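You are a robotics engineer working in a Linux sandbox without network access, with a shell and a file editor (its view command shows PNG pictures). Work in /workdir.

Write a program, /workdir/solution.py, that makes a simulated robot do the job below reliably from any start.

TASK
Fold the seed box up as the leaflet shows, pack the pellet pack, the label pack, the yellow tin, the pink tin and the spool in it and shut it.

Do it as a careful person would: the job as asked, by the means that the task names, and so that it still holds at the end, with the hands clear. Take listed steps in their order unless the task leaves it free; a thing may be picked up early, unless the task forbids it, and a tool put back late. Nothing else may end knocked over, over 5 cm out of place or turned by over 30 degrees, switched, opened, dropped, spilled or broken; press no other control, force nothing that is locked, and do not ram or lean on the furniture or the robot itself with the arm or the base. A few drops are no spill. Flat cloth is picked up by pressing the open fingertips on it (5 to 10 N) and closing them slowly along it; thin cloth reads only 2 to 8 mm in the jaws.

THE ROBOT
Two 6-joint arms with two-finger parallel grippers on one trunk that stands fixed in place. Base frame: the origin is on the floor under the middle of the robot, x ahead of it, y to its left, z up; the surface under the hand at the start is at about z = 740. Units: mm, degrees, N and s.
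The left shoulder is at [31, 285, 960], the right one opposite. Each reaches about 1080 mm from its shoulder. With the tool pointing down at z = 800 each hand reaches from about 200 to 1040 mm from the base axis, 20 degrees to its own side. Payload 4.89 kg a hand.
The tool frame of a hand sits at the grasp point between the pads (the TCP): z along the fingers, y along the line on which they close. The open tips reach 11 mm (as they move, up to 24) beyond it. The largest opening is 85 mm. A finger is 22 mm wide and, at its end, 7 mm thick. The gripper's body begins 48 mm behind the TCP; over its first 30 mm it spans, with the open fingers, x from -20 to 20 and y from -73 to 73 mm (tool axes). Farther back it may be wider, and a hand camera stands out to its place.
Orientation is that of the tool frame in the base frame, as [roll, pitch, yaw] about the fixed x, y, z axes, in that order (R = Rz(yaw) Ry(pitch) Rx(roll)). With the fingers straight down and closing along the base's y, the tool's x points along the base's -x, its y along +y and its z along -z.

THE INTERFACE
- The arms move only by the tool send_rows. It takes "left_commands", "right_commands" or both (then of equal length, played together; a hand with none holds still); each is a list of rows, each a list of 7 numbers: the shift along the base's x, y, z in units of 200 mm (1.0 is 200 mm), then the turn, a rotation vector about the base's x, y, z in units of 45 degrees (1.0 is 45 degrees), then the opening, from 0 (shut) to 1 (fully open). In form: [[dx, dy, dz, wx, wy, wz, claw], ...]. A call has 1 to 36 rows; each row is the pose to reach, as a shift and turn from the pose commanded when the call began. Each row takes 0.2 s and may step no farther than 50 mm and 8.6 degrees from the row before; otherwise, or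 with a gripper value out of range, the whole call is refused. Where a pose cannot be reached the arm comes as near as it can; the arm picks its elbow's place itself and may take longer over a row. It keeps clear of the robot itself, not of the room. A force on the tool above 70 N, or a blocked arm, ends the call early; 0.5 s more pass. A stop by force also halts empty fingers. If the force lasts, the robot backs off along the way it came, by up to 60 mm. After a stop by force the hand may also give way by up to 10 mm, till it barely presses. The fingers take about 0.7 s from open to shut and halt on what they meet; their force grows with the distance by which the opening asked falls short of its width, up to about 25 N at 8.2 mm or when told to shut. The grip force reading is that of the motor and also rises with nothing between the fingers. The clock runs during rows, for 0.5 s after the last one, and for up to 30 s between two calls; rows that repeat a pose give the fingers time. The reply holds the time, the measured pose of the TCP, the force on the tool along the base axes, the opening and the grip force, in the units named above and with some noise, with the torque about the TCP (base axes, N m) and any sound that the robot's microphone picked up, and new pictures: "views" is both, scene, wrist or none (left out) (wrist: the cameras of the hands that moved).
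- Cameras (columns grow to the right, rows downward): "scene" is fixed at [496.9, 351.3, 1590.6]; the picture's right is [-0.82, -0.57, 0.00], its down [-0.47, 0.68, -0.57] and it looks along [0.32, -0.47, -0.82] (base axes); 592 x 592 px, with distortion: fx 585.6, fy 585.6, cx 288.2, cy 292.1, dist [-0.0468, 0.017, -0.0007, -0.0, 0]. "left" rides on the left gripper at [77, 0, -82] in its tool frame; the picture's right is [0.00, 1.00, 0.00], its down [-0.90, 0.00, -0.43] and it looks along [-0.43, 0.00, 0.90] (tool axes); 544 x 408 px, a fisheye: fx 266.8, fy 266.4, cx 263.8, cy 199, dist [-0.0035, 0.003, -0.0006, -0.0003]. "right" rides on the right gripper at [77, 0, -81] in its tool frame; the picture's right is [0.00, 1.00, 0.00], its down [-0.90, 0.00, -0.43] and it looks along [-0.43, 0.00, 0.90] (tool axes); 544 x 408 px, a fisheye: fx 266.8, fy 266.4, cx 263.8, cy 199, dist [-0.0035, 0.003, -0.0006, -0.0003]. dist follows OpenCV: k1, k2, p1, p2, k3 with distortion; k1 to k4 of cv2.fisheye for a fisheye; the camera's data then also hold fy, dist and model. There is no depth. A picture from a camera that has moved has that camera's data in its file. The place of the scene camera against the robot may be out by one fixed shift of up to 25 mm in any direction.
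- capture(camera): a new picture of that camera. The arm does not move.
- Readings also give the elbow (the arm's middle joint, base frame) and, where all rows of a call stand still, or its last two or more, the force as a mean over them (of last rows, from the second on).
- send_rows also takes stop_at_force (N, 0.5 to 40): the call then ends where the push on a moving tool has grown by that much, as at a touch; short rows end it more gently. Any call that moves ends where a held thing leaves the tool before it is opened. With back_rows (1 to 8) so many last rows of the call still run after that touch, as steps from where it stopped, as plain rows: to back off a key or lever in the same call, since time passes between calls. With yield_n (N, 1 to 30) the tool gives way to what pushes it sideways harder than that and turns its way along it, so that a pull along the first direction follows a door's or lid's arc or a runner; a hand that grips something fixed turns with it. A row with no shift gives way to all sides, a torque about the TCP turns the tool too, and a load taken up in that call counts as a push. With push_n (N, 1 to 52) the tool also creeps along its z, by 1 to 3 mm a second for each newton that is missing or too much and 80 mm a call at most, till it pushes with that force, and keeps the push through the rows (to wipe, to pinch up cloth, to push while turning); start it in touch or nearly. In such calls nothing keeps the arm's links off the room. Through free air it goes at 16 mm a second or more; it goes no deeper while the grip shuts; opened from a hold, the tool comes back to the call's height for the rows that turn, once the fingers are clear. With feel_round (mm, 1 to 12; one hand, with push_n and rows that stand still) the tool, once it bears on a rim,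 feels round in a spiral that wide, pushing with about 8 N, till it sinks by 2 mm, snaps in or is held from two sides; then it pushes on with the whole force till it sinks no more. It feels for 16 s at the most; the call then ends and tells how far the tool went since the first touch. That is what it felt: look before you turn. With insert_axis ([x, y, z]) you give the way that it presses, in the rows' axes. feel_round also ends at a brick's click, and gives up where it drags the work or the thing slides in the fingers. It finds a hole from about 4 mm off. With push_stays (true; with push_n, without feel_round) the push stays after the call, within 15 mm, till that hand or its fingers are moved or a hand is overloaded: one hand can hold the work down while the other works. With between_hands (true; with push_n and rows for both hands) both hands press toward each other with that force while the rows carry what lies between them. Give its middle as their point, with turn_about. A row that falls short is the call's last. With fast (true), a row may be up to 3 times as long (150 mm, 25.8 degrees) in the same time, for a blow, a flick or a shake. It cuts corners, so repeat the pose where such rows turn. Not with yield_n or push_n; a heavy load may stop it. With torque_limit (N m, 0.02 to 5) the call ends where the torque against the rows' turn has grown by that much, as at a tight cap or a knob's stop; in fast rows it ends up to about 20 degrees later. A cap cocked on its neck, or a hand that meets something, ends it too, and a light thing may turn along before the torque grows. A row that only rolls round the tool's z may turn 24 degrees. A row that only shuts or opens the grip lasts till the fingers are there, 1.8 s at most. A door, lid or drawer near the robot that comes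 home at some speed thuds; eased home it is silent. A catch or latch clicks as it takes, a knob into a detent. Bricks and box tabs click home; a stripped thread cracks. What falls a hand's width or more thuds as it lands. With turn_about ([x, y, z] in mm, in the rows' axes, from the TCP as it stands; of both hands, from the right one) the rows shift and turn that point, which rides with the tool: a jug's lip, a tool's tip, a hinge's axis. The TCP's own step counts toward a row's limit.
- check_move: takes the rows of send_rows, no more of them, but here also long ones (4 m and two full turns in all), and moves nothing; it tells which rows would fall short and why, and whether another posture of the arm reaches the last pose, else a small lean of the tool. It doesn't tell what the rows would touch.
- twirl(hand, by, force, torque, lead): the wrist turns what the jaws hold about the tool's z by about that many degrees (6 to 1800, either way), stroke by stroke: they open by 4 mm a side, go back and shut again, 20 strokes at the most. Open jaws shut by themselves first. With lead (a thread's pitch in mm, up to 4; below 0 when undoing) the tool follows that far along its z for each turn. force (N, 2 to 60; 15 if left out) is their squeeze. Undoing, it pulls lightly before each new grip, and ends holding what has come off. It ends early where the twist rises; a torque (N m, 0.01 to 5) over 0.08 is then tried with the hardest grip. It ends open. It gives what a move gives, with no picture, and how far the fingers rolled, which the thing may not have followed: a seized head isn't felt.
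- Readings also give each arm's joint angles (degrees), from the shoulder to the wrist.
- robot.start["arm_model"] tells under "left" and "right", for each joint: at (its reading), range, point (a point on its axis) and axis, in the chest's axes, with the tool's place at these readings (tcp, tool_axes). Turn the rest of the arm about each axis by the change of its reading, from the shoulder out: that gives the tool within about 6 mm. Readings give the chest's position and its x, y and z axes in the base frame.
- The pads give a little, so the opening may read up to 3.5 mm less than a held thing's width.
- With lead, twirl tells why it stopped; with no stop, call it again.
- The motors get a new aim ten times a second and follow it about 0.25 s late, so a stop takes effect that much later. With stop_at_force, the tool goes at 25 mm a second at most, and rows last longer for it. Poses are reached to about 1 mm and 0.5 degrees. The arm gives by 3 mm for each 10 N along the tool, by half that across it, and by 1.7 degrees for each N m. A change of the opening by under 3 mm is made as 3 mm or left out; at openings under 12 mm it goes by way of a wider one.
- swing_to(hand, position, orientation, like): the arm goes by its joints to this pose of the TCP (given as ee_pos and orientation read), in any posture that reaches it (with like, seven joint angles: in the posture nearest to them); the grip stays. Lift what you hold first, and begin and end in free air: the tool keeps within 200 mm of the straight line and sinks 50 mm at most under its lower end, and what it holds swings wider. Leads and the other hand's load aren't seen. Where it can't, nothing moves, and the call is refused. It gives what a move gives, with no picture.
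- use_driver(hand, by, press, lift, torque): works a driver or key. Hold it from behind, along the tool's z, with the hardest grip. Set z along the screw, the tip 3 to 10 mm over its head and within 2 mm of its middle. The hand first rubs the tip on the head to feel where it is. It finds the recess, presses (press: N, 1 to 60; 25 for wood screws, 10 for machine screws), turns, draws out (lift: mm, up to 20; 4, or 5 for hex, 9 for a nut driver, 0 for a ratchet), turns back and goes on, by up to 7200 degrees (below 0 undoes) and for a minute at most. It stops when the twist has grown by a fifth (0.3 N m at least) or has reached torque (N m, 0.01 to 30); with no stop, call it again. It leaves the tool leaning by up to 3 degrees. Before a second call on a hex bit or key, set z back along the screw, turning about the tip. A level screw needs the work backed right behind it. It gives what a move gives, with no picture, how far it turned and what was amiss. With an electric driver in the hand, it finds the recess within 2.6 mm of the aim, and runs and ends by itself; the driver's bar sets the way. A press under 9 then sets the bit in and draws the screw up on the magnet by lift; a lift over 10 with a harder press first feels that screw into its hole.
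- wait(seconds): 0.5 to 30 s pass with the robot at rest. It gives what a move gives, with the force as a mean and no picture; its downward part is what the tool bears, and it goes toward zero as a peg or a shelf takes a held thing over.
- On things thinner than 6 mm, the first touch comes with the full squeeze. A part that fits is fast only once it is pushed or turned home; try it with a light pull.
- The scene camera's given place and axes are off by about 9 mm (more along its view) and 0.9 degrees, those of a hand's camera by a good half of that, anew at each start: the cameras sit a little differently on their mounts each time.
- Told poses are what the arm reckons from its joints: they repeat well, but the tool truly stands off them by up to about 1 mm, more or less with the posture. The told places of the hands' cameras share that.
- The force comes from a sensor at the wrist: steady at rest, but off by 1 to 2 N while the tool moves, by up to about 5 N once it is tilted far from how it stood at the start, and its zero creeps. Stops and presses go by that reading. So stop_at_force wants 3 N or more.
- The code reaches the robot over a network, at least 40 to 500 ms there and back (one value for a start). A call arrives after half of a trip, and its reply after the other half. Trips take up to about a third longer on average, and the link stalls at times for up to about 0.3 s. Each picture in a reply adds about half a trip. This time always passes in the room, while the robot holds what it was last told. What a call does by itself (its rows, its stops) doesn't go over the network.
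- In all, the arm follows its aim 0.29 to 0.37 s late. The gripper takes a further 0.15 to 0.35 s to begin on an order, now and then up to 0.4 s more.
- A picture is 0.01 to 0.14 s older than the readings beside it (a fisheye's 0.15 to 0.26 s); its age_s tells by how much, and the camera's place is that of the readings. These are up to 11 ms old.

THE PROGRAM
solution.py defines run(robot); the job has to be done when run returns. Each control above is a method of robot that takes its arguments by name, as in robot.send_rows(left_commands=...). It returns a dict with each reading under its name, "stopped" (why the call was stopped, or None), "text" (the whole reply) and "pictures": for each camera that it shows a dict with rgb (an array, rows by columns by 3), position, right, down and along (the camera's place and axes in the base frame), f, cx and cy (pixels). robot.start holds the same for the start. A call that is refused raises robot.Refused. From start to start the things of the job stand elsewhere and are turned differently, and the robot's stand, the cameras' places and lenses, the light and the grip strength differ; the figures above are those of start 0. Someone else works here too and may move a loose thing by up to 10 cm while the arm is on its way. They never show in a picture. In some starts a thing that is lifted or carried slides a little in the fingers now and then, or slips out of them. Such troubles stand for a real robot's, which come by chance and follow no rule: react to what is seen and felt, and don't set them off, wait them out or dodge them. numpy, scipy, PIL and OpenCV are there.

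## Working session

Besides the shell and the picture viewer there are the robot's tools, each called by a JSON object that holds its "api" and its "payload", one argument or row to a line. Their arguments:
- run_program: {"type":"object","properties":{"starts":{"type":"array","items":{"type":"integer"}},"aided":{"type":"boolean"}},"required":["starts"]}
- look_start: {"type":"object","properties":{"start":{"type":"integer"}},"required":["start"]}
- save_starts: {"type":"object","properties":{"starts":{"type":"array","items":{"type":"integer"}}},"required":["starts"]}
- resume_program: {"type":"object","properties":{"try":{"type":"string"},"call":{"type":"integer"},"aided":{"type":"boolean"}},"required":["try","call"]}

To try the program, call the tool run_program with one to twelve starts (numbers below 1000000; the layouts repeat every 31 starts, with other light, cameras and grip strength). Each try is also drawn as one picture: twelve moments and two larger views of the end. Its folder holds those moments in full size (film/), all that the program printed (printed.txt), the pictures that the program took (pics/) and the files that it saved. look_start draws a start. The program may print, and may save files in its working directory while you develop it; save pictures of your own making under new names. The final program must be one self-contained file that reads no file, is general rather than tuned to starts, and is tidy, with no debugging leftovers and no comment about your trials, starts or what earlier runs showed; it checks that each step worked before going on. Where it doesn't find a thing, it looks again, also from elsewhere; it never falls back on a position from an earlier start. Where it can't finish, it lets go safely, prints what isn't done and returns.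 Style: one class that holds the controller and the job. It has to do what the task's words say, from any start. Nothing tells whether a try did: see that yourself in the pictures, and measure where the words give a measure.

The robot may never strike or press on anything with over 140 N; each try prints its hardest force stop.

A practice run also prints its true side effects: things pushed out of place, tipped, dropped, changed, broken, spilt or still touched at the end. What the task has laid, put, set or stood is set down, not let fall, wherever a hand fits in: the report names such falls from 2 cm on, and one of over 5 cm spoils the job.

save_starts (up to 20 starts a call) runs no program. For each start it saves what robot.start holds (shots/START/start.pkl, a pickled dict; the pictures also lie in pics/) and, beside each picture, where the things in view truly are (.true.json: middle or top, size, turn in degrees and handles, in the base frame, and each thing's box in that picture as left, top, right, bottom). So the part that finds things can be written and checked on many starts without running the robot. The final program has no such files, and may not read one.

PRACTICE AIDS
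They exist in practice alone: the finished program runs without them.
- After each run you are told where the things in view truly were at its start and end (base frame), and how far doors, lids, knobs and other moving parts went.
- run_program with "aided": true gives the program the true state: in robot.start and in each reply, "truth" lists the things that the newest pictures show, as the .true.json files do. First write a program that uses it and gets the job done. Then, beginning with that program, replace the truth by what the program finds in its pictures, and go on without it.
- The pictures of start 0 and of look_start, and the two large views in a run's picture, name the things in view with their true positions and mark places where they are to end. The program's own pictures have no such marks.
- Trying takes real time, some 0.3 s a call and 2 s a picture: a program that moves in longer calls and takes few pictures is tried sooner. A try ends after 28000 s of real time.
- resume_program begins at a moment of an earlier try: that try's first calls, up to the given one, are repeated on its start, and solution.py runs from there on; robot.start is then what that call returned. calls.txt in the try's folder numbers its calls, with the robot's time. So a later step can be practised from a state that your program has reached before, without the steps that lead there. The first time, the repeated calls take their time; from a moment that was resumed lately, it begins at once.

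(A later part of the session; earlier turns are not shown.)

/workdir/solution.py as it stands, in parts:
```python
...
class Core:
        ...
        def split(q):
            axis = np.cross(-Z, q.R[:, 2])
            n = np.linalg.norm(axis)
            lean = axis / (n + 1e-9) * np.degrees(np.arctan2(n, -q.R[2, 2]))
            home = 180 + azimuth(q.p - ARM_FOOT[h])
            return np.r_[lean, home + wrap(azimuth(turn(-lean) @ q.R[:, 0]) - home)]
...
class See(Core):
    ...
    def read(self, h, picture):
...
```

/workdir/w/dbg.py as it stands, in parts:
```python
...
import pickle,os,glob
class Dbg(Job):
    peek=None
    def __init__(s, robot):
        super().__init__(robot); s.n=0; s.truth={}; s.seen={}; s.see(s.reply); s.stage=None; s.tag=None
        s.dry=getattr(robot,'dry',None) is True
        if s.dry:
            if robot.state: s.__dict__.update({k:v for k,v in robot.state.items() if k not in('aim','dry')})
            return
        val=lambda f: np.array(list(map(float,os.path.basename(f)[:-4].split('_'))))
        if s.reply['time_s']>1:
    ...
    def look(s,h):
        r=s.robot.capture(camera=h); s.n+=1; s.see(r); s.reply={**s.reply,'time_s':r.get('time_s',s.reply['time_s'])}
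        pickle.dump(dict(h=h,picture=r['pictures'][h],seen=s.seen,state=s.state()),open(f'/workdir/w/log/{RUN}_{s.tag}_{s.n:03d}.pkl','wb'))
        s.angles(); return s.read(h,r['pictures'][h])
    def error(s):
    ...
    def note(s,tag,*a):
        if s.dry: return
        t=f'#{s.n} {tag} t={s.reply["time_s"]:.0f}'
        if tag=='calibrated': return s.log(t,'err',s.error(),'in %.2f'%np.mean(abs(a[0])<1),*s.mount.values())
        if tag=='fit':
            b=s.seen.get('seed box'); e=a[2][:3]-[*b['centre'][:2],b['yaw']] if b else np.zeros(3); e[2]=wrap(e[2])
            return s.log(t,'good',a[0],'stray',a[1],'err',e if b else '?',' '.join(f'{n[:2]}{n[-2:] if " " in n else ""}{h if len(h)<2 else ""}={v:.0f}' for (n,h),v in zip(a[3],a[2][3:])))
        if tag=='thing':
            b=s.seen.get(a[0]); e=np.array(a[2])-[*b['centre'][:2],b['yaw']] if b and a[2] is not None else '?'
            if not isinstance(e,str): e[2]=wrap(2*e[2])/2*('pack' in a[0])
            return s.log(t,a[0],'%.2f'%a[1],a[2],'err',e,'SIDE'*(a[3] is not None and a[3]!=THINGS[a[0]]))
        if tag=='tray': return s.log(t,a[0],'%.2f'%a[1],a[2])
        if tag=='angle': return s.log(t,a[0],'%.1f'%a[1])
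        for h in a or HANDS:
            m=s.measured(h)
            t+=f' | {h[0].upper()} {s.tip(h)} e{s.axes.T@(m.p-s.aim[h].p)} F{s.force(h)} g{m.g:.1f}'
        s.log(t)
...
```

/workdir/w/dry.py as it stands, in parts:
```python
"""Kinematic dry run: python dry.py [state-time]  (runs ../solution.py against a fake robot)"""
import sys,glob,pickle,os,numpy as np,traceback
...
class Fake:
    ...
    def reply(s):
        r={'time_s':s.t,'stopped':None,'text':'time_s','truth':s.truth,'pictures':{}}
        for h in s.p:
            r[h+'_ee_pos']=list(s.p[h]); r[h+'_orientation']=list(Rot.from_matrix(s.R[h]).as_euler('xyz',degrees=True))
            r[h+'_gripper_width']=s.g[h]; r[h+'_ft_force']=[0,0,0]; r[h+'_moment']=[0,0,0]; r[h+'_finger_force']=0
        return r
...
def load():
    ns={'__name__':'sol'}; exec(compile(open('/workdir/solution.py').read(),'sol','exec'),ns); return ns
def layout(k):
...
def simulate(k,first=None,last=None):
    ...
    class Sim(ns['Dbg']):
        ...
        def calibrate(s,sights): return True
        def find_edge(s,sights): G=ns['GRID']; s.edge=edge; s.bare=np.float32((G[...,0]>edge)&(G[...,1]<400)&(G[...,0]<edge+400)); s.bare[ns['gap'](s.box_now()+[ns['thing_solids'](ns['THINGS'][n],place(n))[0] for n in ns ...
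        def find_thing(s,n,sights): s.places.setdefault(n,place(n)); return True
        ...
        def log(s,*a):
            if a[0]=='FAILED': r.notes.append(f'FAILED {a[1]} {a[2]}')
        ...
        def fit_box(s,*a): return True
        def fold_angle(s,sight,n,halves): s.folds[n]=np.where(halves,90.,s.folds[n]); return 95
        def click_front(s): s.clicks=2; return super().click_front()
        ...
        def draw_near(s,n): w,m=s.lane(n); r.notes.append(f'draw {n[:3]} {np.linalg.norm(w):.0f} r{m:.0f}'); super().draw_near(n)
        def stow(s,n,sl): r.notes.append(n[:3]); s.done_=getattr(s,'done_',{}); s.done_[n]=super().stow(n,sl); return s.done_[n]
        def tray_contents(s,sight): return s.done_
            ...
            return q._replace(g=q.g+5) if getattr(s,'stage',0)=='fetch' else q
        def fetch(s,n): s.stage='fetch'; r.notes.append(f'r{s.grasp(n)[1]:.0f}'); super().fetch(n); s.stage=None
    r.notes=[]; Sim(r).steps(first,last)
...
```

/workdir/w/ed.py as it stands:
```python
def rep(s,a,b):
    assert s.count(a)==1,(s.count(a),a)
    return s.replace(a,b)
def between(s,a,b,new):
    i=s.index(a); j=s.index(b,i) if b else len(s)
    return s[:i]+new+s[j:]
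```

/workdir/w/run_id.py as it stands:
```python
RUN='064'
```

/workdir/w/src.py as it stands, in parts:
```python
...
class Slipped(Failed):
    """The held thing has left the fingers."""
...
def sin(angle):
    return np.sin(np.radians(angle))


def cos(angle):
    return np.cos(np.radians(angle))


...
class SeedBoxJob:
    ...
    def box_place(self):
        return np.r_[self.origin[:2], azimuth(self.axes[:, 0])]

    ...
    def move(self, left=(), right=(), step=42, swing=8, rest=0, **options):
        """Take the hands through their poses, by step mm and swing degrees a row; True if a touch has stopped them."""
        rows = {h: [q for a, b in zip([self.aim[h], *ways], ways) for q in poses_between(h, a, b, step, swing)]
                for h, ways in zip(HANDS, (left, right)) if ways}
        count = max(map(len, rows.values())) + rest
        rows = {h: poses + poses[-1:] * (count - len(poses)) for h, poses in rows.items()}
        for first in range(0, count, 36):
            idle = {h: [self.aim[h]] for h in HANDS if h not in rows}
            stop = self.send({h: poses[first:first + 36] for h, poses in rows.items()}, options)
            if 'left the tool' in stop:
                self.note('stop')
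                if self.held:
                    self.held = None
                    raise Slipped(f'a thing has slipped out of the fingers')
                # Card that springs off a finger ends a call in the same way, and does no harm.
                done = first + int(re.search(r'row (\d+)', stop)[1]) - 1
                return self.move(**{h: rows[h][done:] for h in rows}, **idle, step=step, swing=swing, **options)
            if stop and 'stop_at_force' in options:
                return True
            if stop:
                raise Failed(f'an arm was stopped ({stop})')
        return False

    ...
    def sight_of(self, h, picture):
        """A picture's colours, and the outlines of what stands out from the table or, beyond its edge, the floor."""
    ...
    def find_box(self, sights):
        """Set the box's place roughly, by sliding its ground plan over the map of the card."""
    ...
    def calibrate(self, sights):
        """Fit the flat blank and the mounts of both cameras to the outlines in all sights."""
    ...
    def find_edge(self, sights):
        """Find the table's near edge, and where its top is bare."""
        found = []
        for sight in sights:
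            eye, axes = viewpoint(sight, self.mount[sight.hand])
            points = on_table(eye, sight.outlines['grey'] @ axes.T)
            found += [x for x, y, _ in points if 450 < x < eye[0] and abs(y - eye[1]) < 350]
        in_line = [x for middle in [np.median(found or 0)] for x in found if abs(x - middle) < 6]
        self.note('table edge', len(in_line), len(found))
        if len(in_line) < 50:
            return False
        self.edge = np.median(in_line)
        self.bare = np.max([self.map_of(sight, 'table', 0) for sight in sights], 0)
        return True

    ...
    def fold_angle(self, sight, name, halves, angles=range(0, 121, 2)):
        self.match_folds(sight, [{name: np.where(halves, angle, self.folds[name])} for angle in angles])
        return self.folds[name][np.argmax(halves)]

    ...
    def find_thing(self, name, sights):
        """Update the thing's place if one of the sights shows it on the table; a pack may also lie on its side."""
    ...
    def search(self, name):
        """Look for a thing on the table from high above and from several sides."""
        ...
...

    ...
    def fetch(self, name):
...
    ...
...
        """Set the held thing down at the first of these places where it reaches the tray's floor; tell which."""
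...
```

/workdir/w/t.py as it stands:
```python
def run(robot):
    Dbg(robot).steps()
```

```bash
        def at(angle):
            y, z = -86.6 - radius * cos(angle) - 9 * sin(angle), 1.5 + radius * sin(angle) - 8 * cos(angle)
            tilt = np.interp(angle, [25, 90], [55, 25])
            return self.front_pose(np.interp(z, [-12, 10], [93, 82]), y, z - 5 * cos(angle), tilt)

        first, out = -np.degrees(7 / radius), 35 * self.axes @ X
        self.go(h, shifted(at(first), out + 140 * Z), shifted(at(first), out), rest=1)
        self.go(h, at(first), step=8, rest=1)
        self.go(h, *map(at, np.linspace(first, top, 20)), rest=5)
        self.go(h, *map(at, np.linspace(top, 25, 8)), shifted(at(25), out), shifted(at(25), out + 110 * Z))
        self.set_folds(front=48)

    def crease_front(self):
        """Roll the front wall over with the shut fingers, which brace each other, so that its creases stay bent."""
        def path(*points):
            return [self.front_pose(40, y, z, 10) for y, z in points]

        h, (start,) = 'left', path((-195, 55))
        over = path((-145, 76), (-115, 88), (-95, 91), (-81, 89), (-68, 83), (-56, 72), (-48, 60), (-44, 48))
        down = path((-42, 37), (-44, 27), (-48, 18), (-53, 12))
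        self.go(h, *self.route(h, start), start, step=30)
        self.tare(h)    #DEV
        self.go(h, *over, step=8, rest=1); self.note('over', h)
        for _ in range(3):
            self.go(h, *down, step=5, rest=5); self.note('down', h)
            self.go(h, *down[-2::-1], over[-1], step=8); self.note('up', h)
        self.go(h, *path((-50, 70), (-70, 95), (-90, 115)), step=10)
        self.set_folds(front=52, rim=55, liner=32)

    def roll_front(self):
        """Stand the wall up with the outer pad, turn its liner down with the inner one, and squeeze the two flat."""
        def at(y, z, lean, g=58):
            return self.front_pose(52, y, z, 10, g, lean)

        h = 'left'
        self.go(h, at(-110, 115, 45), at(-105, 80, 45), rest=2)
        self.go(h, at(-50, 79, 45), at(-37, 63, 25), step=7, swing=5)
        self.go(h, at(-40, 53, 25, 54), at(-41.5, 42, 20, 51), at(-44.5, 31, 14, 47), at(-50, 21, 7, 41),
                at(-58, 13, 0, 34), at(-63, 9, 0, 30), at(-66, 9, 0, 25), step=4, rest=2); self.note('rolled', h)
        for y, z, g in ((-70, 10, 18), (-74, 11, 12), (-83, 12, 0), (-83, 14, 0), (-84, 16, 0), (-86, 18, 0)):
            self.go(h, at(y, z, 0, g), step=4, rest=3); self.note('pinch', h)
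            flat = self.measured(h).g < 3 * CARD + 2
            if flat:
                break
        self.open_to(h, 30 if flat else 60, rest=4)
        self.rise(h, 100)
        return flat

    def click_front(self):
        """Press on the rim until both tabs have clicked into their slots."""
        h = 'left'
        for x, force in ((30, 34), (-45, 40), (55, 40)):
            q = self.pose([x, -82.5, 58], [-.2, .1, -1])
            self.go(h, shifted(q, 25 * Z), shifted(q, 4 * Z), rest=3)
            self.tare(h)
            self.nudge(h, -19 * Z, step=3, rest=2)
            self.press(h, force * Z, mask=Z); self.note('rim', h)
            self.rise(h, 80)
            if self.clicks >= 2:
                return True
        return False

    # Back wall and lid

    def fold_back(self):
        self.slide_tray([self.edge + JUT, PACK_AT, 180])
        self.erect_back(102, 135, -3)

    def slide_tray(self, goal):
        """Take the tray by its front wall and slide it to this place."""
        h = 'left'
        self.park('right')
        self.locate_box()
        for _ in range(3):
            self.park('right')
            q = self.pose([40, -83.3, 22], [-.2, 0, -1], X, 35)
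            self.go(h, *self.route(h, q, 90), q)
            self.open_to(h, 0, rest=4)
            self.set_box(goal)
            self.go(h, self.pose([40, -83.3, 20], [-.2, 0, -1]), step=10, swing=3, rest=2)
            self.open_to(h, 24)
            self.locate_box()
            if (abs(wrap(self.box_place() - goal)) < (4, 15, 1.5)).all():
                return
        raise Failed('the tray does not follow the hand')

    def behind_lid(self, x, angle, radius, shutting=False):
        """The right fingertip against the outer face of the lid, at the summed angle of back wall and lid."""
        wall = np.interp(angle, [0, 45, 140], [0, 45, 90]) if shutting else min(angle, 90)
        along, out = np.array([0, cos(angle), sin(angle)]), np.array([0, sin(angle), -cos(angle)])
        face = np.array([x, 86.6 + 51 * cos(wall), 1.5 + 51 * sin(wall)]) + radius * along
        tilt = np.interp(angle, [50, 150], [50, 25])
        z, top = np.array([0, -sin(tilt), -cos(tilt)]), np.array([0, -cos(tilt), sin(tilt)])
        clearance = 1.5 + 20 * np.tan(np.radians(max(0, 90 - tilt - angle)))
        if shutting:
            return self.pose(face + (clearance + 11 * abs(out @ top)) * out, z, -top)
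        return self.pose(face + (clearance + 2 + 7 * abs(out @ top)) * out, z - .25 * X, X)

    def erect_back(self, x, radius, first):
        """Stand the back wall upright by the lid's corner; let go, it leans back far enough to leave the tray open."""
        def at(angle):
            return self.behind_lid(x, angle, radius)

        h, back = 'right', self.axes @ Y
        self.hold('left', 0, -25)
        start = shifted(at(first), 40 * back)
        self.go(h, *self.route(h, start), shifted(start, 40 * Z), rest=1)
        self.go(h, start, at(first), step=10, rest=1)
        self.go(h, *map(at, np.linspace(first + 3, 105, 26)), rest=8); self.note('wall up', h)
        self.go(h, *map(at, np.linspace(100, 25, 12)), shifted(at(25), 70 * back), shifted(at(25), 90 * back + 140 * Z))
        self.rise('left')
        self.headroom = 220
        self.set_folds(back=LID_SLOPE, lid=1)
        if self.fold_angle(self.locate_box(), 'back', [True, True]) < LID_SLOPE / 2:
            raise Failed('the back wall has not come up')

    def fold_lid_edges(self):
        """Press the lid down on the table, which rocks the tray back, fold its wings and flap, and raise it again."""
        q = self.hold_pose('left', -10, 200, [.6, -.8, 0], 35)
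        arc = [shifted(q, self.axes @ [0, 113 * (cos(angle) - 1), 113 * sin(angle) + 5])
               for angle in np.linspace(LID_SLOPE + 15, 0, 12)]
        self.go('right', self.pose([0, 400, 250]))
        self.go('left', *self.route('left', arc[0]), *arc, rest=2)
        self.bear_down('left', 25, side=-2)
        self.headroom = 130
        self.set_folds(base=16, back=0, lid=0)
        for panel in (NEAR_WING, FAR_WING, FLAP):
            self.fold_panel(panel)
        self.go('right', self.pose([0, 400, 250]))
        self.go('left', *arc[::-1], shifted(arc[0], -60 * q.R[:, 2]))
        self.headroom = 190
        self.set_folds(base=0, back=16)
        self.locate_box()
        self.erect_back(88, 145, 9)

    # Picking things up

    def room_for(self, name, points):
        """How far, up to 15 mm, the points keep from the other things."""
        others = [thing_solids(self.things[n], place) for n, place in self.places.items() if n != name]
        return min([gap(solids, points).min() for solids in others] + [15])

    def grasp(self, name, way=(0, 0, 0)):
        """The side from which the left hand leans over the thing, the room for its fingers and the reach it lacks."""
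        thing, spot = self.things[name], np.r_[self.places[name][:2], TABLE] + way
        home = azimuth(ARM_FOOT['left'] - spot)
        if thing.length == thing.width:
            bearings = home + np.array([0, 20, -20, 40, -40, 60, -60, 85, -85])
        else:
            bearings = [home + wrap(2 * (self.places[name][2] - home)) / 2]
        fingers = np.array([(x, j * (thing.width / 2 + 15), 0) for x in (-12, 0, 20) for j in (-1, 1)])
        knuckles = np.array([(x, j * (thing.width / 2 + 35), 0) for x in (-5, 35) for j in (-1, 1)])
        walls = [solid for solid in self.box_now() if solid[:, 2].max() > TABLE + 20]

        def room_at(bearing):
            R = turn(Z * bearing)
            return min(self.room_for(name, spot + fingers @ R.T), gap(walls, spot + knuckles @ R.T).min())

        bearing = max(bearings, key=lambda b: min(room_at(b), 5))
        lean = turn(Z * bearing) @ X
        wrist = spot + lean * WRIST * sin(TILT)
        return lean, room_at(bearing), np.linalg.norm((wrist - ARM_FOOT['left'])[:2]) - REACH

    def lane(self, name):
        """The best way along which a thing can be drawn to where it can be gripped, and the room on that way."""
        spot = np.r_[self.places[name][:2], TABLE]
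        corners = thing_solids(self.things[name], self.places[name])[0]
        home = unit((ARM_FOOT['left'] - spot) * [1, 1, 0])

        def room_on(way):
            _, room, lack = self.grasp(name, way)
            passing = self.room_for(name, np.vstack([corners + way * t for t in np.linspace(.2, 1, 8)]))
            return min(room, passing, -lack, spot[0] + way[0] - self.edge - 25, 15)

        ways = [turn(Z * a) @ home * length for length in range(30, 240, 20) for a in (0, -20, 20, -40, 40, -60)]
        return max(((way, room_on(way)) for way in ways), key=lambda lane: lane[1])

    def is_free(self, name):
        _, room, lack = self.grasp(name)
        return room >= 5 if lack < 0 else self.lane(name)[1] >= 15

    def is_free_among(self, name, others):
        """Whether the thing could be picked up if only these others lay on the table."""
        places, self.places = self.places, {n: self.places[n] for n in (name, *others)}
        free, self.places = self.is_free(name), places
        return free

    def make_way(self, name):
        """Set aside what hems a thing in. Tell which thing to pack next: this one, unless there is no room for that."""
        for _ in range(3):
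            others = sorted(self.places, key=lambda n: np.linalg.norm((self.places[n] - self.places[name])[:2]))[1:]
            if self.is_free(name) or not self.is_free_among(name, []):
                break
            movable = filter(self.is_free, others)
            other = max(movable, key=lambda n: self.is_free_among(name, set(others) - {n}), default=name)
            if other == name or not self.set_aside(other):
                return other
        return name

    def free_spot(self, name):
        """The nearest bare place left of the box that is in reach and out of the other things' way, if there is one."""
        spots, foot = GRID.reshape(-1, 3)[:, :2], ARM_FOOT['left'][:2]

        def distance(point):
            return np.linalg.norm(spots - point, axis=1)

        free = (blur(self.bare, ring(0, 60)).ravel() > .97) & (spots[:, 1] > 70) & (distance(foot) < REACH)
        for other in self.places.keys() - {name}:
            place = self.places[other][:2]
            for way in np.linspace(0, max(0, np.linalg.norm(foot - place) - REACH + 60), 4):
                free &= distance(place + way * unit(foot - place)) > 110
        return spots[free][distance(self.places[name][:2])[free].argmin()] if free.any() else None

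    def set_aside(self, name):
        """Move a thing out of the way; False if there is no room for it."""
        h, spot = 'left', self.free_spot(name)
        if spot is None:
            return False
        start = self.fetch(name)
        grip, way = self.aim[h], np.r_[spot - start[:2], 0]
        try:
            self.go(h, shifted(grip, 36 * Z), shifted(grip, way + 36 * Z), shifted(grip, way + 20 * Z), rest=1)
            self.go(h, shifted(grip, way - 4 * Z), step=4, stop_at_force=4)
            self.let_go()
            self.places[name] = start + way
        except Slipped:
            self.search(name)
        return True

    def draw_near(self, name):
        """With a fingertip on its top, draw a thing to where it can be gripped."""
        h, top = 'left', np.r_[self.places[name][:2], TABLE + self.things[name].height]
        away, way = unit((top - ARM_FOOT[h]) * [1, 1, 0]), self.lane(name)[0]
        q = tip_pose(top + 3 * away + 5 * Z, frame(away - Z, np.cross(Z, away)))
        self.go(h, shifted(q, 60 * Z - 40 * away), shifted(q, 20 * Z), shifted(q, 5 * Z), rest=2)
        self.go(h, shifted(q, -3 * Z), step=4, rest=1); self.note('on top', h)
        self.go(h, shifted(self.aim[h], way), step=12, rest=1)
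        self.nudge(h, 70 * Z)
        self.places[name][:2] += way[:2]

    def fetch(self, name):
        """Grip a thing with the left hand once a close look has shown it unmoved; give the place where it lay."""
        def at(tip, lean, opening):
            return tip_pose(tip, frame(-Z * cos(TILT) - lean * sin(TILT), lean), opening)

        h = 'left'
        for _ in range(8):
            self.require(name)
            lean, _, lack = self.grasp(name)
            spot = np.r_[self.places[name][:2], TABLE]
            home = unit((ARM_FOOT[h] - spot) * [1, 1, 0])
            self.go(h, at(spot + 75 * Z + 10 * lean + home * max(0, lack), lean, 85), rest=2)
            if not self.find_thing(name, [self.look(h)]):
                del self.places[name]
                continue
            if np.linalg.norm(self.places[name][:2] - spot[:2]) > 15:
                continue
            lean, room, lack = self.grasp(name)
            if lack > 0 or room < -2:
                self.draw_near(name)
                continue
            width, tip = self.things[name].width, np.r_[self.places[name][:2], TABLE + GRIP_HEIGHT] - 3 * lean
            self.go(h, at(tip + 30 * Z, lean, width + 16), rest=1)
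            if not self.go(h, at(tip, lean, width + 16), step=5, stop_at_force=6):
                self.open_to(h, width - 6, rest=4)
                self.note('gripped', h)
                if abs(self.measured(h).g - width + 1) < 3.5:
                    self.held = name
                    return self.places.pop(name)
            self.open_to(h, width + 20)
            self.rise(h, 80)
        raise Failed(f'the {name} cannot be picked up')

    def let_go(self):
        name, self.held = self.held, None
        self.open_to('left', self.things[name].width + 7)
        self.rise('left', 100)

    # Packing

    def pack(self):
        """Pack the things, then look into the tray, and go after any that has slipped or is missing."""
        stowed, waiting = {}, list(THINGS)
        for _ in range(6):
            self.park('right')
            self.headroom = 110
            with suppress(Slipped):
                while waiting:
                    for name in waiting:
                        self.require(name)
                    name = self.make_way(waiting[0])
                    self.fetch(name)
                    stowed[name] = self.stow(self.free_slots(name, stowed))
                    waiting.remove(name)
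            self.headroom = 220
            seen = self.tray_contents(self.locate_box())
            for name in [n for n in THINGS if n not in self.places and not (n in stowed and n in seen)]:
                self.park('right')
                if self.search(name):
                    stowed.pop(name, None)
                elif name in seen:
                    stowed[name] = seen[name]
            waiting = [name for name in THINGS if name not in stowed]
            if not waiting:
                return
        raise Failed('things keep slipping out of the fingers')

    def free_slots(self, name, stowed):
        """Places to try for a thing: its own if the others are in theirs, else those farthest from the others."""
        thing = self.things[name]
        if all(np.linalg.norm(place - THINGS[other].slot) < 8 for other, place in stowed.items()):
            return [thing.slot, np.add(thing.slot, (-4, 0)), thing.slot]

        def room(slot):
            return min(np.max(abs(slot - place) - np.add(self.things[other][1:3], thing[1:3]) / 2 - (0, 11))
                       for other, place in stowed.items())

        limits = np.array([84 - thing.length / 2, 47 - thing.width / 2])
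        return sorted((limits * (x, y) for x in np.linspace(-1, 1, 7) for y in (-1, 0, 1)), key=room, reverse=True)[:4]

    def stow(self, slots):
        """Set the held thing down at the first of these places where it reaches the tray's floor; tell which."""
        def at(x, y, up):
            return self.pose([x - 3, y, GRIP_HEIGHT + up], [-sin(TILT), 0, -cos(TILT)], X, self.aim[h].g)

        h, lane = 'left', min(slots[0][0], 0)
        lifted = shifted(self.aim[h], 36 * Z)
        clear = shifted(lifted, self.axes @ Y * min(0, -165 - self.tip(h)[1]))
        self.go(h, lifted, clear, at(lane, -165, 36), at(lane, -150, 68))
        for slot in slots:
            self.go(h, at(self.tip(h)[0] + 3, self.tip(h)[1], 68), at(*slot, 68), at(*slot, 52), rest=1)
            self.go(h, at(*slot, -3), step=5, stop_at_force=4)
            self.note('set down', h)
            if self.tip(h)[2] < GRIP_HEIGHT + CARD + 12:
                break
        self.let_go()
        self.nudge(h, (-170 - slot[1]) * Y)
        return np.array(slot)

    # Shutting

    def shut(self):
        for _ in range(2):
            tucked = self.tuck_lid()
            self.nudge('left', [0, -100, 50])
            if tucked:
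                self.hold_lid()
                self.push_from_edge()
            else:
                self.swing_lid(155, 70)
            self.park('left')
            self.set_folds(flap=86)
            if (self.lid_angle(self.look_from('right', [-20, 60, 340])) > 160
                    and self.lid_angle(self.look_from('right', [70, 20, 150], [-.3, 0, -1])) > 174):
                self.park('right')
                return
        raise Failed('the lid does not stay shut')

    def on_lid(self, angle):
        return self.behind_lid(10, angle, 110, shutting=True)

    def swing_lid(self, first, last):
        """Push the lid from one angle to another; False if it jams."""
        self.go('right', *map(self.on_lid, np.linspace(first, last, int(abs(last - first) / 4) + 2)), rest=2)
        self.note(f'lid {last}')
        return np.linalg.norm(self.force('right')) < 9

    def tuck_lid(self):
        """Swing the lid down against a left fingertip that stops the tray, then bends the flap in past the rim."""
        def stop(y, z):
            return self.pose([10, y - 9.5, z - 5.5], [0, .5, -.866], -Y)

        def finger(y, z):
            return self.pose([10, y, z], [0, .18, -1], -Y)

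        behind = self.on_lid(35)
        way_in = [shifted(behind, self.axes @ shift) for shift in ([0, 140, 170], [0, 120, 40], [0, 80, 0])]
        self.go('right', *way_in, behind)
        self.go('left', stop(-130, 130), stop(-105, 40), rest=1)
        self.go('left', stop(-86, 40), step=4, rest=2)
        self.origin = self.world(2 * Y)     # the stop has pushed the tray this far
        self.swing_lid(35, 125)
        self.tare('right')
        if not self.swing_lid(125, 155):
            return False
        self.go('left', stop(-120, 45), finger(-130, 84))
        self.go('left', finger(-116, 84), finger(-100, 76), finger(-84, 60), step=4, rest=2); self.note('flap bent')
        self.go('left', finger(-84, 48), step=4, rest=2)
        tucked = self.swing_lid(155, 163) and self.swing_lid(163, 168)
        self.go('left', finger(-86, 62), finger(-130, 80))
        return tucked

    def hold_lid(self):
        """Keep the lid pressed down while its creases settle, and let it go slowly."""
        self.go('right', *map(self.on_lid, (173, 178, 181)), step=4, rest=2); self.note('lid down', 'right')
        self.robot.wait(seconds=30)
        self.nudge('right', 25 * Z, step=2, rest=2)

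    def push_from_edge(self):
        """Push the box wholly onto the table."""
        way = self.edge + 115 - self.origin[0]
        if way > 10:
            start, end, clear = (self.pose([x, 0, 28], [-.25, 0, -1]) for x in (135, 114 - way, 130 - way))
            self.park('right')
            self.go('left', *self.route('left', start, 100), start)
            self.go('left', end, step=6, rest=2)
            self.go('left', clear, shifted(clear, 100 * Z))
            self.origin = self.origin + way * X


def run(robot):
    SeedBoxJob(robot).run()
EOF
awk 'length>120{print FILENAME": "FNR": "length}' src.py; wc -l src.py
```

```text
1403 src.py
```

```bash
cd /workdir/w; cp dbg.py dbg_064.py; cp dry.py dry_064.py; cat > /tmp/e.py <<'EOF'
from ed import *
s=open('src.py').read()
s=rep(s,"raise Slipped(f'a thing","raise Slipped('a thing")
s=rep(s,"""        in_line = [x for middle in [np.median(found or 0)] for x in found if abs(x - middle) < 6]
""","""        in_line = np.array(found)[abs(found - np.median(found)) < 6] if found else []
""")
open('src.py','w').write(s)
s=open('dbg.py').read()
s=rep(s,"class Dbg(Job):\n","class Dbg(SeedBoxJob):\n    STEPS = ('survey', 'place_blank', 'fold_sides', 'fold_ears', 'fold_front', 'fold_back', 'fold_lid_edges', 'pack', 'shut')\n")
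s=rep(s,"s.read(h,","s.sight_of(h,")
s=rep(s,"        if tag=='tray'","        if tag=='table edge': return s.log(t,*a)\n        if tag=='tray'")
open('dbg.py','w').write(s)
s=open('dry.py').read()
s=rep(s,"reshape(s.bare.shape)<8]=0","reshape(s.bare.shape)<8]=0; return True")
s=rep(s,"def fold_angle(s,sight,n,halves):","def fold_angle(s,sight,n,halves,a=0):")
s=rep(s,"def stow(s,n,sl): r.notes.append(n[:3]); s.done_=getattr(s,'done_',{}); s.done_[n]=super().stow(n,sl)","def stow(s,sl): n=s.held; r.notes.append(n[:3]); s.done_=getattr(s,'done_',{}); s.done_[n]=super().stow(sl)")
s=rep(s,"super().fetch(n); s.stage=None","p=super().fetch(n); s.stage=None; return p")
open('dry.py','w').write(s)
EOF
PYTHONPATH=. python /tmp/e.py
cat > mk.sh <<'EOF'
#!/bin/bash
cd /workdir/w; n=$(ls ../runs | tail -1 | cut -c1-3); printf "RUN='%03d'\n" $((10#$n+1)) > run_id.py; cat src.py run_id.py dbg.py "$@" > ../solution.py; cat run_id.py
EOF
cat > final.py <<'EOF'
import re
s=open('/workdir/w/src.py').read()
out=[]
for l in s.split('\n'):
    if l.rstrip().endswith('#DEV') or re.match(r'\s*self\.note\(',l): continue
    out.append(re.sub(r'; self\.note\(.*$','',l))
s='\n'.join(out)
s=re.sub(r'\n\n\n(    #)',r'\n\n\1',s)
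assert 'note' not in s and 'DEV' not in s and 'open(' not in s and 'truth' not in s
compile(s,'solution.py','exec')
open('/workdir/solution.py','w').write(s); print(len(s.split('\n')),'lines')
EOF
cat > /tmp/cmp.py <<'EOF'
import sys,importlib,numpy as np,pickle
sys.path.insert(0,'/workdir/w')
mod=importlib.import_module(sys.argv[1])
rec=[]
orig=mod.Fake.send_rows
def send(s,left_commands=None,right_commands=None,**kw):
    rec.append((left_commands,right_commands,kw))
    cmd={h:c for h,c in(('left',left_commands),('right',right_commands)) if c}
    for h,c in cmd.items():
        r=np.array(c[-1]); s.p[h]=s.p[h]+200*r[:3]; s.R[h]=mod.Rot.from_rotvec(45*r[3:6],degrees=True).as_matrix()@s.R[h]; s.g[h]=85*r[6]
    s.n+=1
    return s.reply()
mod.Fake.send_rows=send
out={}
for k in list(range(31))+list(range(100,130)):
    rec=[]; o=mod.simulate(k); out[k]=(o,rec)
pickle.dump(out,open(f'/tmp/{sys.argv[1]}.pkl','wb'))
EOF
cat core_064.py see_064.py job_064.py run_id.py dbg_064.py t.py > ../solution.py; OMP_NUM_THREADS=1 python /tmp/cmp.py dry_064; ./mk.sh t.py; OMP_NUM_THREADS=1 python /tmp/cmp.py dry
python - <<'EOF'
import pickle,numpy as np
A=pickle.load(open('/tmp/dry_064.pkl','rb'));B=pickle.load(open('/tmp/dry.pkl','rb'))
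for k in A:
    a,b=A[k][1],B[k][1]; worst=0; bad=[]
    for i,(x,y) in enumerate(zip(a,b)):
        for u,v in zip(x[:2],y[:2]):
            if (u is None)!=(v is None) or (u and len(u)!=len(v)): bad.append(i)
            elif u: worst=max(worst,abs(np.array(u)-np.array(v)).max())
        if x[2]!=y[2]: bad.append(-i)
    if bad or worst>1e-6 or len(a)!=len(b) or 'FAILED' in B[k][0]: print(k,len(a),len(b),worst,bad[:8],B[k][0][-80:])
print('done')
EOF
```

```text
RUN='065'
done
```

```bash
cd /workdir/w; ls log | sed 's/_.*//' | sort | uniq -c | tail -12; cat > /tmp/chk.py <<'EOF'
import glob,pickle,numpy as np,re,sys
def load(txt):
    ns={'__name__':'sol'}; exec(compile(txt,'sol','exec'),ns); return ns
new=load(open('/workdir/w/src.py').read()); old=load(''.join(open(f'/workdir/w/{f}_064.py').read() for f in('core','see','job')))
st=pickle.load(open('/workdir/shots/0/start.pkl','rb'))
class R: start=st
def one(tag):
    fs=sorted(glob.glob(f'/workdir/w/log/{tag}_*.pkl'))[:6]; D=[pickle.load(open(f,'rb')) for f in fs]
    out=[]
    for ns,cls,rd in((old,'Job','read'),(new,'SeedBoxJob','sight_of')):
        j=ns[cls](R); notes=[]; j.note=lambda *a: notes.append(a)
        S=[getattr(j,rd)(d['h'],d['picture']) for d in D]
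        ok=j.find_box(S) and j.calibrate(S); j.find_edge(S)
        for n in ns['THINGS']: j.find_thing(n,S)
        out.append(np.r_[j.box_place(),j.edge,np.concatenate([j.places.get(n,np.zeros(3)) for n in ns['THINGS']])])
    return tag,ok,abs(out[0]-out[1]).max(),[a[1:] for a in notes if a[0]=='table edge'],round(j.edge,1)
tags=sorted({f.split('/')[-1][:7] for f in glob.glob('/workdir/w/log/05[2-9]_[0-9]*.txt')})
from multiprocessing import Pool
for o in Pool().imap(one,tags): print(o)
EOF
OMP_NUM_THREADS=1 python /tmp/chk.py 2>&1 | tail -40
python - <<'EOF'
import glob,re,numpy as np
v=[]
for f in sorted(glob.glob('/workdir/w/log/05[2-9]_[0-9]*.txt')):
    t=open(f).read()
    m=re.search(r'=== fold_front after call \d+ t=\S+ edge=(\S+)',t)
    if not m: continue
    b=re.findall(r"\('box', \[([^\]]*)\], (\S+),",t[:m.start()])[-1]
    x=float(b[0].split(',')[0]); a=np.radians(float(b[1]))
    v.append(round(x+72*np.cos(a)+140*np.sin(a)-float(m[1]),1))
print(sorted(v))
EOF
```

```text
      1 054
      2 055
      1 056
      2 057
      8 058
    317 059
      1 060
      1 061
      1 062
      1 063
     22 064
      3 peek
multiprocessing.pool.RemoteTraceback: 
"""
Traceback (most recent call last):
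  File "/tmp/chk.py", line 13, in one
    ok=j.find_box(S) and j.calibrate(S); j.find_edge(S)
       ~~~~~~~~~~^^^
  File "sol", line 418, in find_box
  File "sol", line 351, in blur
cv2.error: OpenCV(4.12.0) :-1: error: (-5:Bad argument) in function 'filter2D'
> Overload resolution failed:
>  - src is not a numpy array, neither a scalar
>  - Expected Ptr<cv::UMat> for argument 'src'

"""

The above exception was the direct cause of the following exception:

Traceback (most recent call last):
  File "/tmp/chk.py", line 19, in <module>
    for o in Pool().imap(one,tags): print(o)
             ~~~~~~~~~~~^^^^^^^^^^
cv2.error: OpenCV(4.12.0) :-1: error: (-5:Bad argument) in function 'filter2D'
> Overload resolution failed:
>  - src is not a numpy array, neither a scalar
>  - Expected Ptr<cv::UMat> for argument 'src'

[np.float64(-1.9), np.float64(-1.7), np.float64(-1.6), np.float64(-1.4), np.float64(-1.3), np.float64(-1.2), np.float64(-1.2), np.float64(-1.1), np.float64(-0.8), np.float64(-0.8), np.float64(-0.7), np.float64(-0.6), np.float64(-0.6), np.float64(-0.4), np.float64(-0.3), np.float64(0.2), np.float64(0.7), np.float64(1.4), np.float64(2.4), np.float64(2.5)]
```

```bash
cd /workdir/w; sed -i "s#^tags=.*#tags=sorted(t for t in {f.split('/')[-1][:7] for f in glob.glob('/workdir/w/log/05[2-9]_[0-9]*.txt')} if len(glob.glob(f'/workdir/w/log/{t}_*.pkl'))>=6)#" /tmp/chk.py; OMP_NUM_THREADS=1 python /tmp/chk.py 2>&1 | tail -40; python final.py; sed -n 305,345p ../solution.py; df -h /workdir | tail -1
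```

```text
('053_078', np.True_, np.float64(0.0), [(1723, 1755)], np.float64(639.6))
('053_102', np.True_, np.float64(0.0), [(1784, 1824)], np.float64(590.0))
('053_244', np.True_, np.float64(0.0), [(1662, 1771)], np.float64(589.8))
('053_290', np.True_, np.float64(0.0), [(1235, 1411)], np.float64(590.3))
('053_352', np.True_, np.float64(0.0), [(974, 1171)], np.float64(590.2))
('053_457', np.True_, np.float64(0.0), [(1837, 1900)], np.float64(589.8))
('053_493', np.True_, np.float64(0.0), [(1445, 1496)], np.float64(640.3))
('053_649', np.True_, np.float64(0.0), [(1741, 1817)], np.float64(591.2))
('053_793', np.True_, np.float64(0.0), [(1832, 1909)], np.float64(590.9))
('053_890', np.True_, np.float64(0.0), [(1773, 1815)], np.float64(590.7))
('058_290', np.False_, np.float64(0.0), [(375, 602)], np.float64(598.4))
('059_102', np.True_, np.float64(0.0), [(1867, 2125)], np.float64(591.2))
('059_293', np.True_, np.float64(0.0), [(1812, 1868)], np.float64(589.7))
('059_330', np.True_, np.float64(0.0), [(1904, 2037)], np.float64(590.6))
('059_408', np.True_, np.float64(0.0), [(1682, 1719)], np.float64(591.0))
('059_642', np.True_, np.float64(0.0), [(1738, 1784)], np.float64(590.3))
('059_733', np.True_, np.float64(0.0), [(1453, 1507)], np.float64(641.1))
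('059_784', np.True_, np.float64(0.0), [(1811, 1892)], np.float64(590.4))
('059_804', np.True_, np.float64(0.0), [(1305, 1335)], np.float64(589.4))
('059_987', np.True_, np.float64(0.0), [(1886, 2083)], np.float64(590.1))
('059_998', np.True_, np.float64(0.0), [(1764, 1872)], np.float64(589.3))
1385 lines


def adjust(residuals, guess, spread, gates):
    """Robust least squares about a guess; residuals (pixels) beyond the shrinking gate do not count."""
    guess, prior = np.array(guess, float), np.diag(1 / np.asarray(spread, float))
    x = guess.copy()
    for gate in gates:
        r = residuals(x)
        weight = np.clip(1 - (r / gate) ** 2, 0, None) / gate
        slopes = np.stack([residuals(x + e) - r for e in np.eye(len(x)) * .05], 1) / .05
        x -= np.linalg.lstsq(np.vstack([slopes * weight[:, None], prior]), np.r_[r * weight, prior @ (x - guess)])[0]
    return x, residuals(x)


class SeedBoxJob:
    """The controller of both arms and the job. h names a hand, q is a pose in the base frame."""

    def __init__(self, robot):
        self.robot, self.reply = robot, robot.start
        self.aim = {h: self.measured(h) for h in HANDS}
        self.force_zero = {h: np.zeros(3) for h in HANDS}
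        self.mount = {h: np.zeros(6) for h in HANDS}        # shift and turn of each camera from its told place
        self.table_tint = {}
        self.edge = None                                    # the x of the table's near edge
        self.bare = None                                    # where on the grid the table is bare
        self.origin, self.axes = np.zeros(3), np.eye(3)     # of the box
        self.folds = {name: np.zeros(2) for name in HALF_BLANK}
        self.things, self.places = dict(THINGS), {}         # each thing as it lies, and its place if on the table
        self.headroom = 130                                 # the height at which the fingertips clear the box
        self.held, self.clicks = None, 0

    def run(self):
        steps = [(self.survey, 'finding the box'),
                 (self.place_blank, "bringing it to the table's edge"),
                 (self.fold_sides, 'folding the sides'),
                 (self.fold_ears, 'folding the ears'),
                 (self.fold_front, 'folding the front wall'),
                 (self.fold_back, 'folding the back wall'),
                 (self.fold_lid_edges, "folding the lid's wings and flap"),
                 (self.pack, 'packing'),
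                 (self.shut, 'shutting the lid')]
/dev/vda        252G  5.9G   76G   8% /
```

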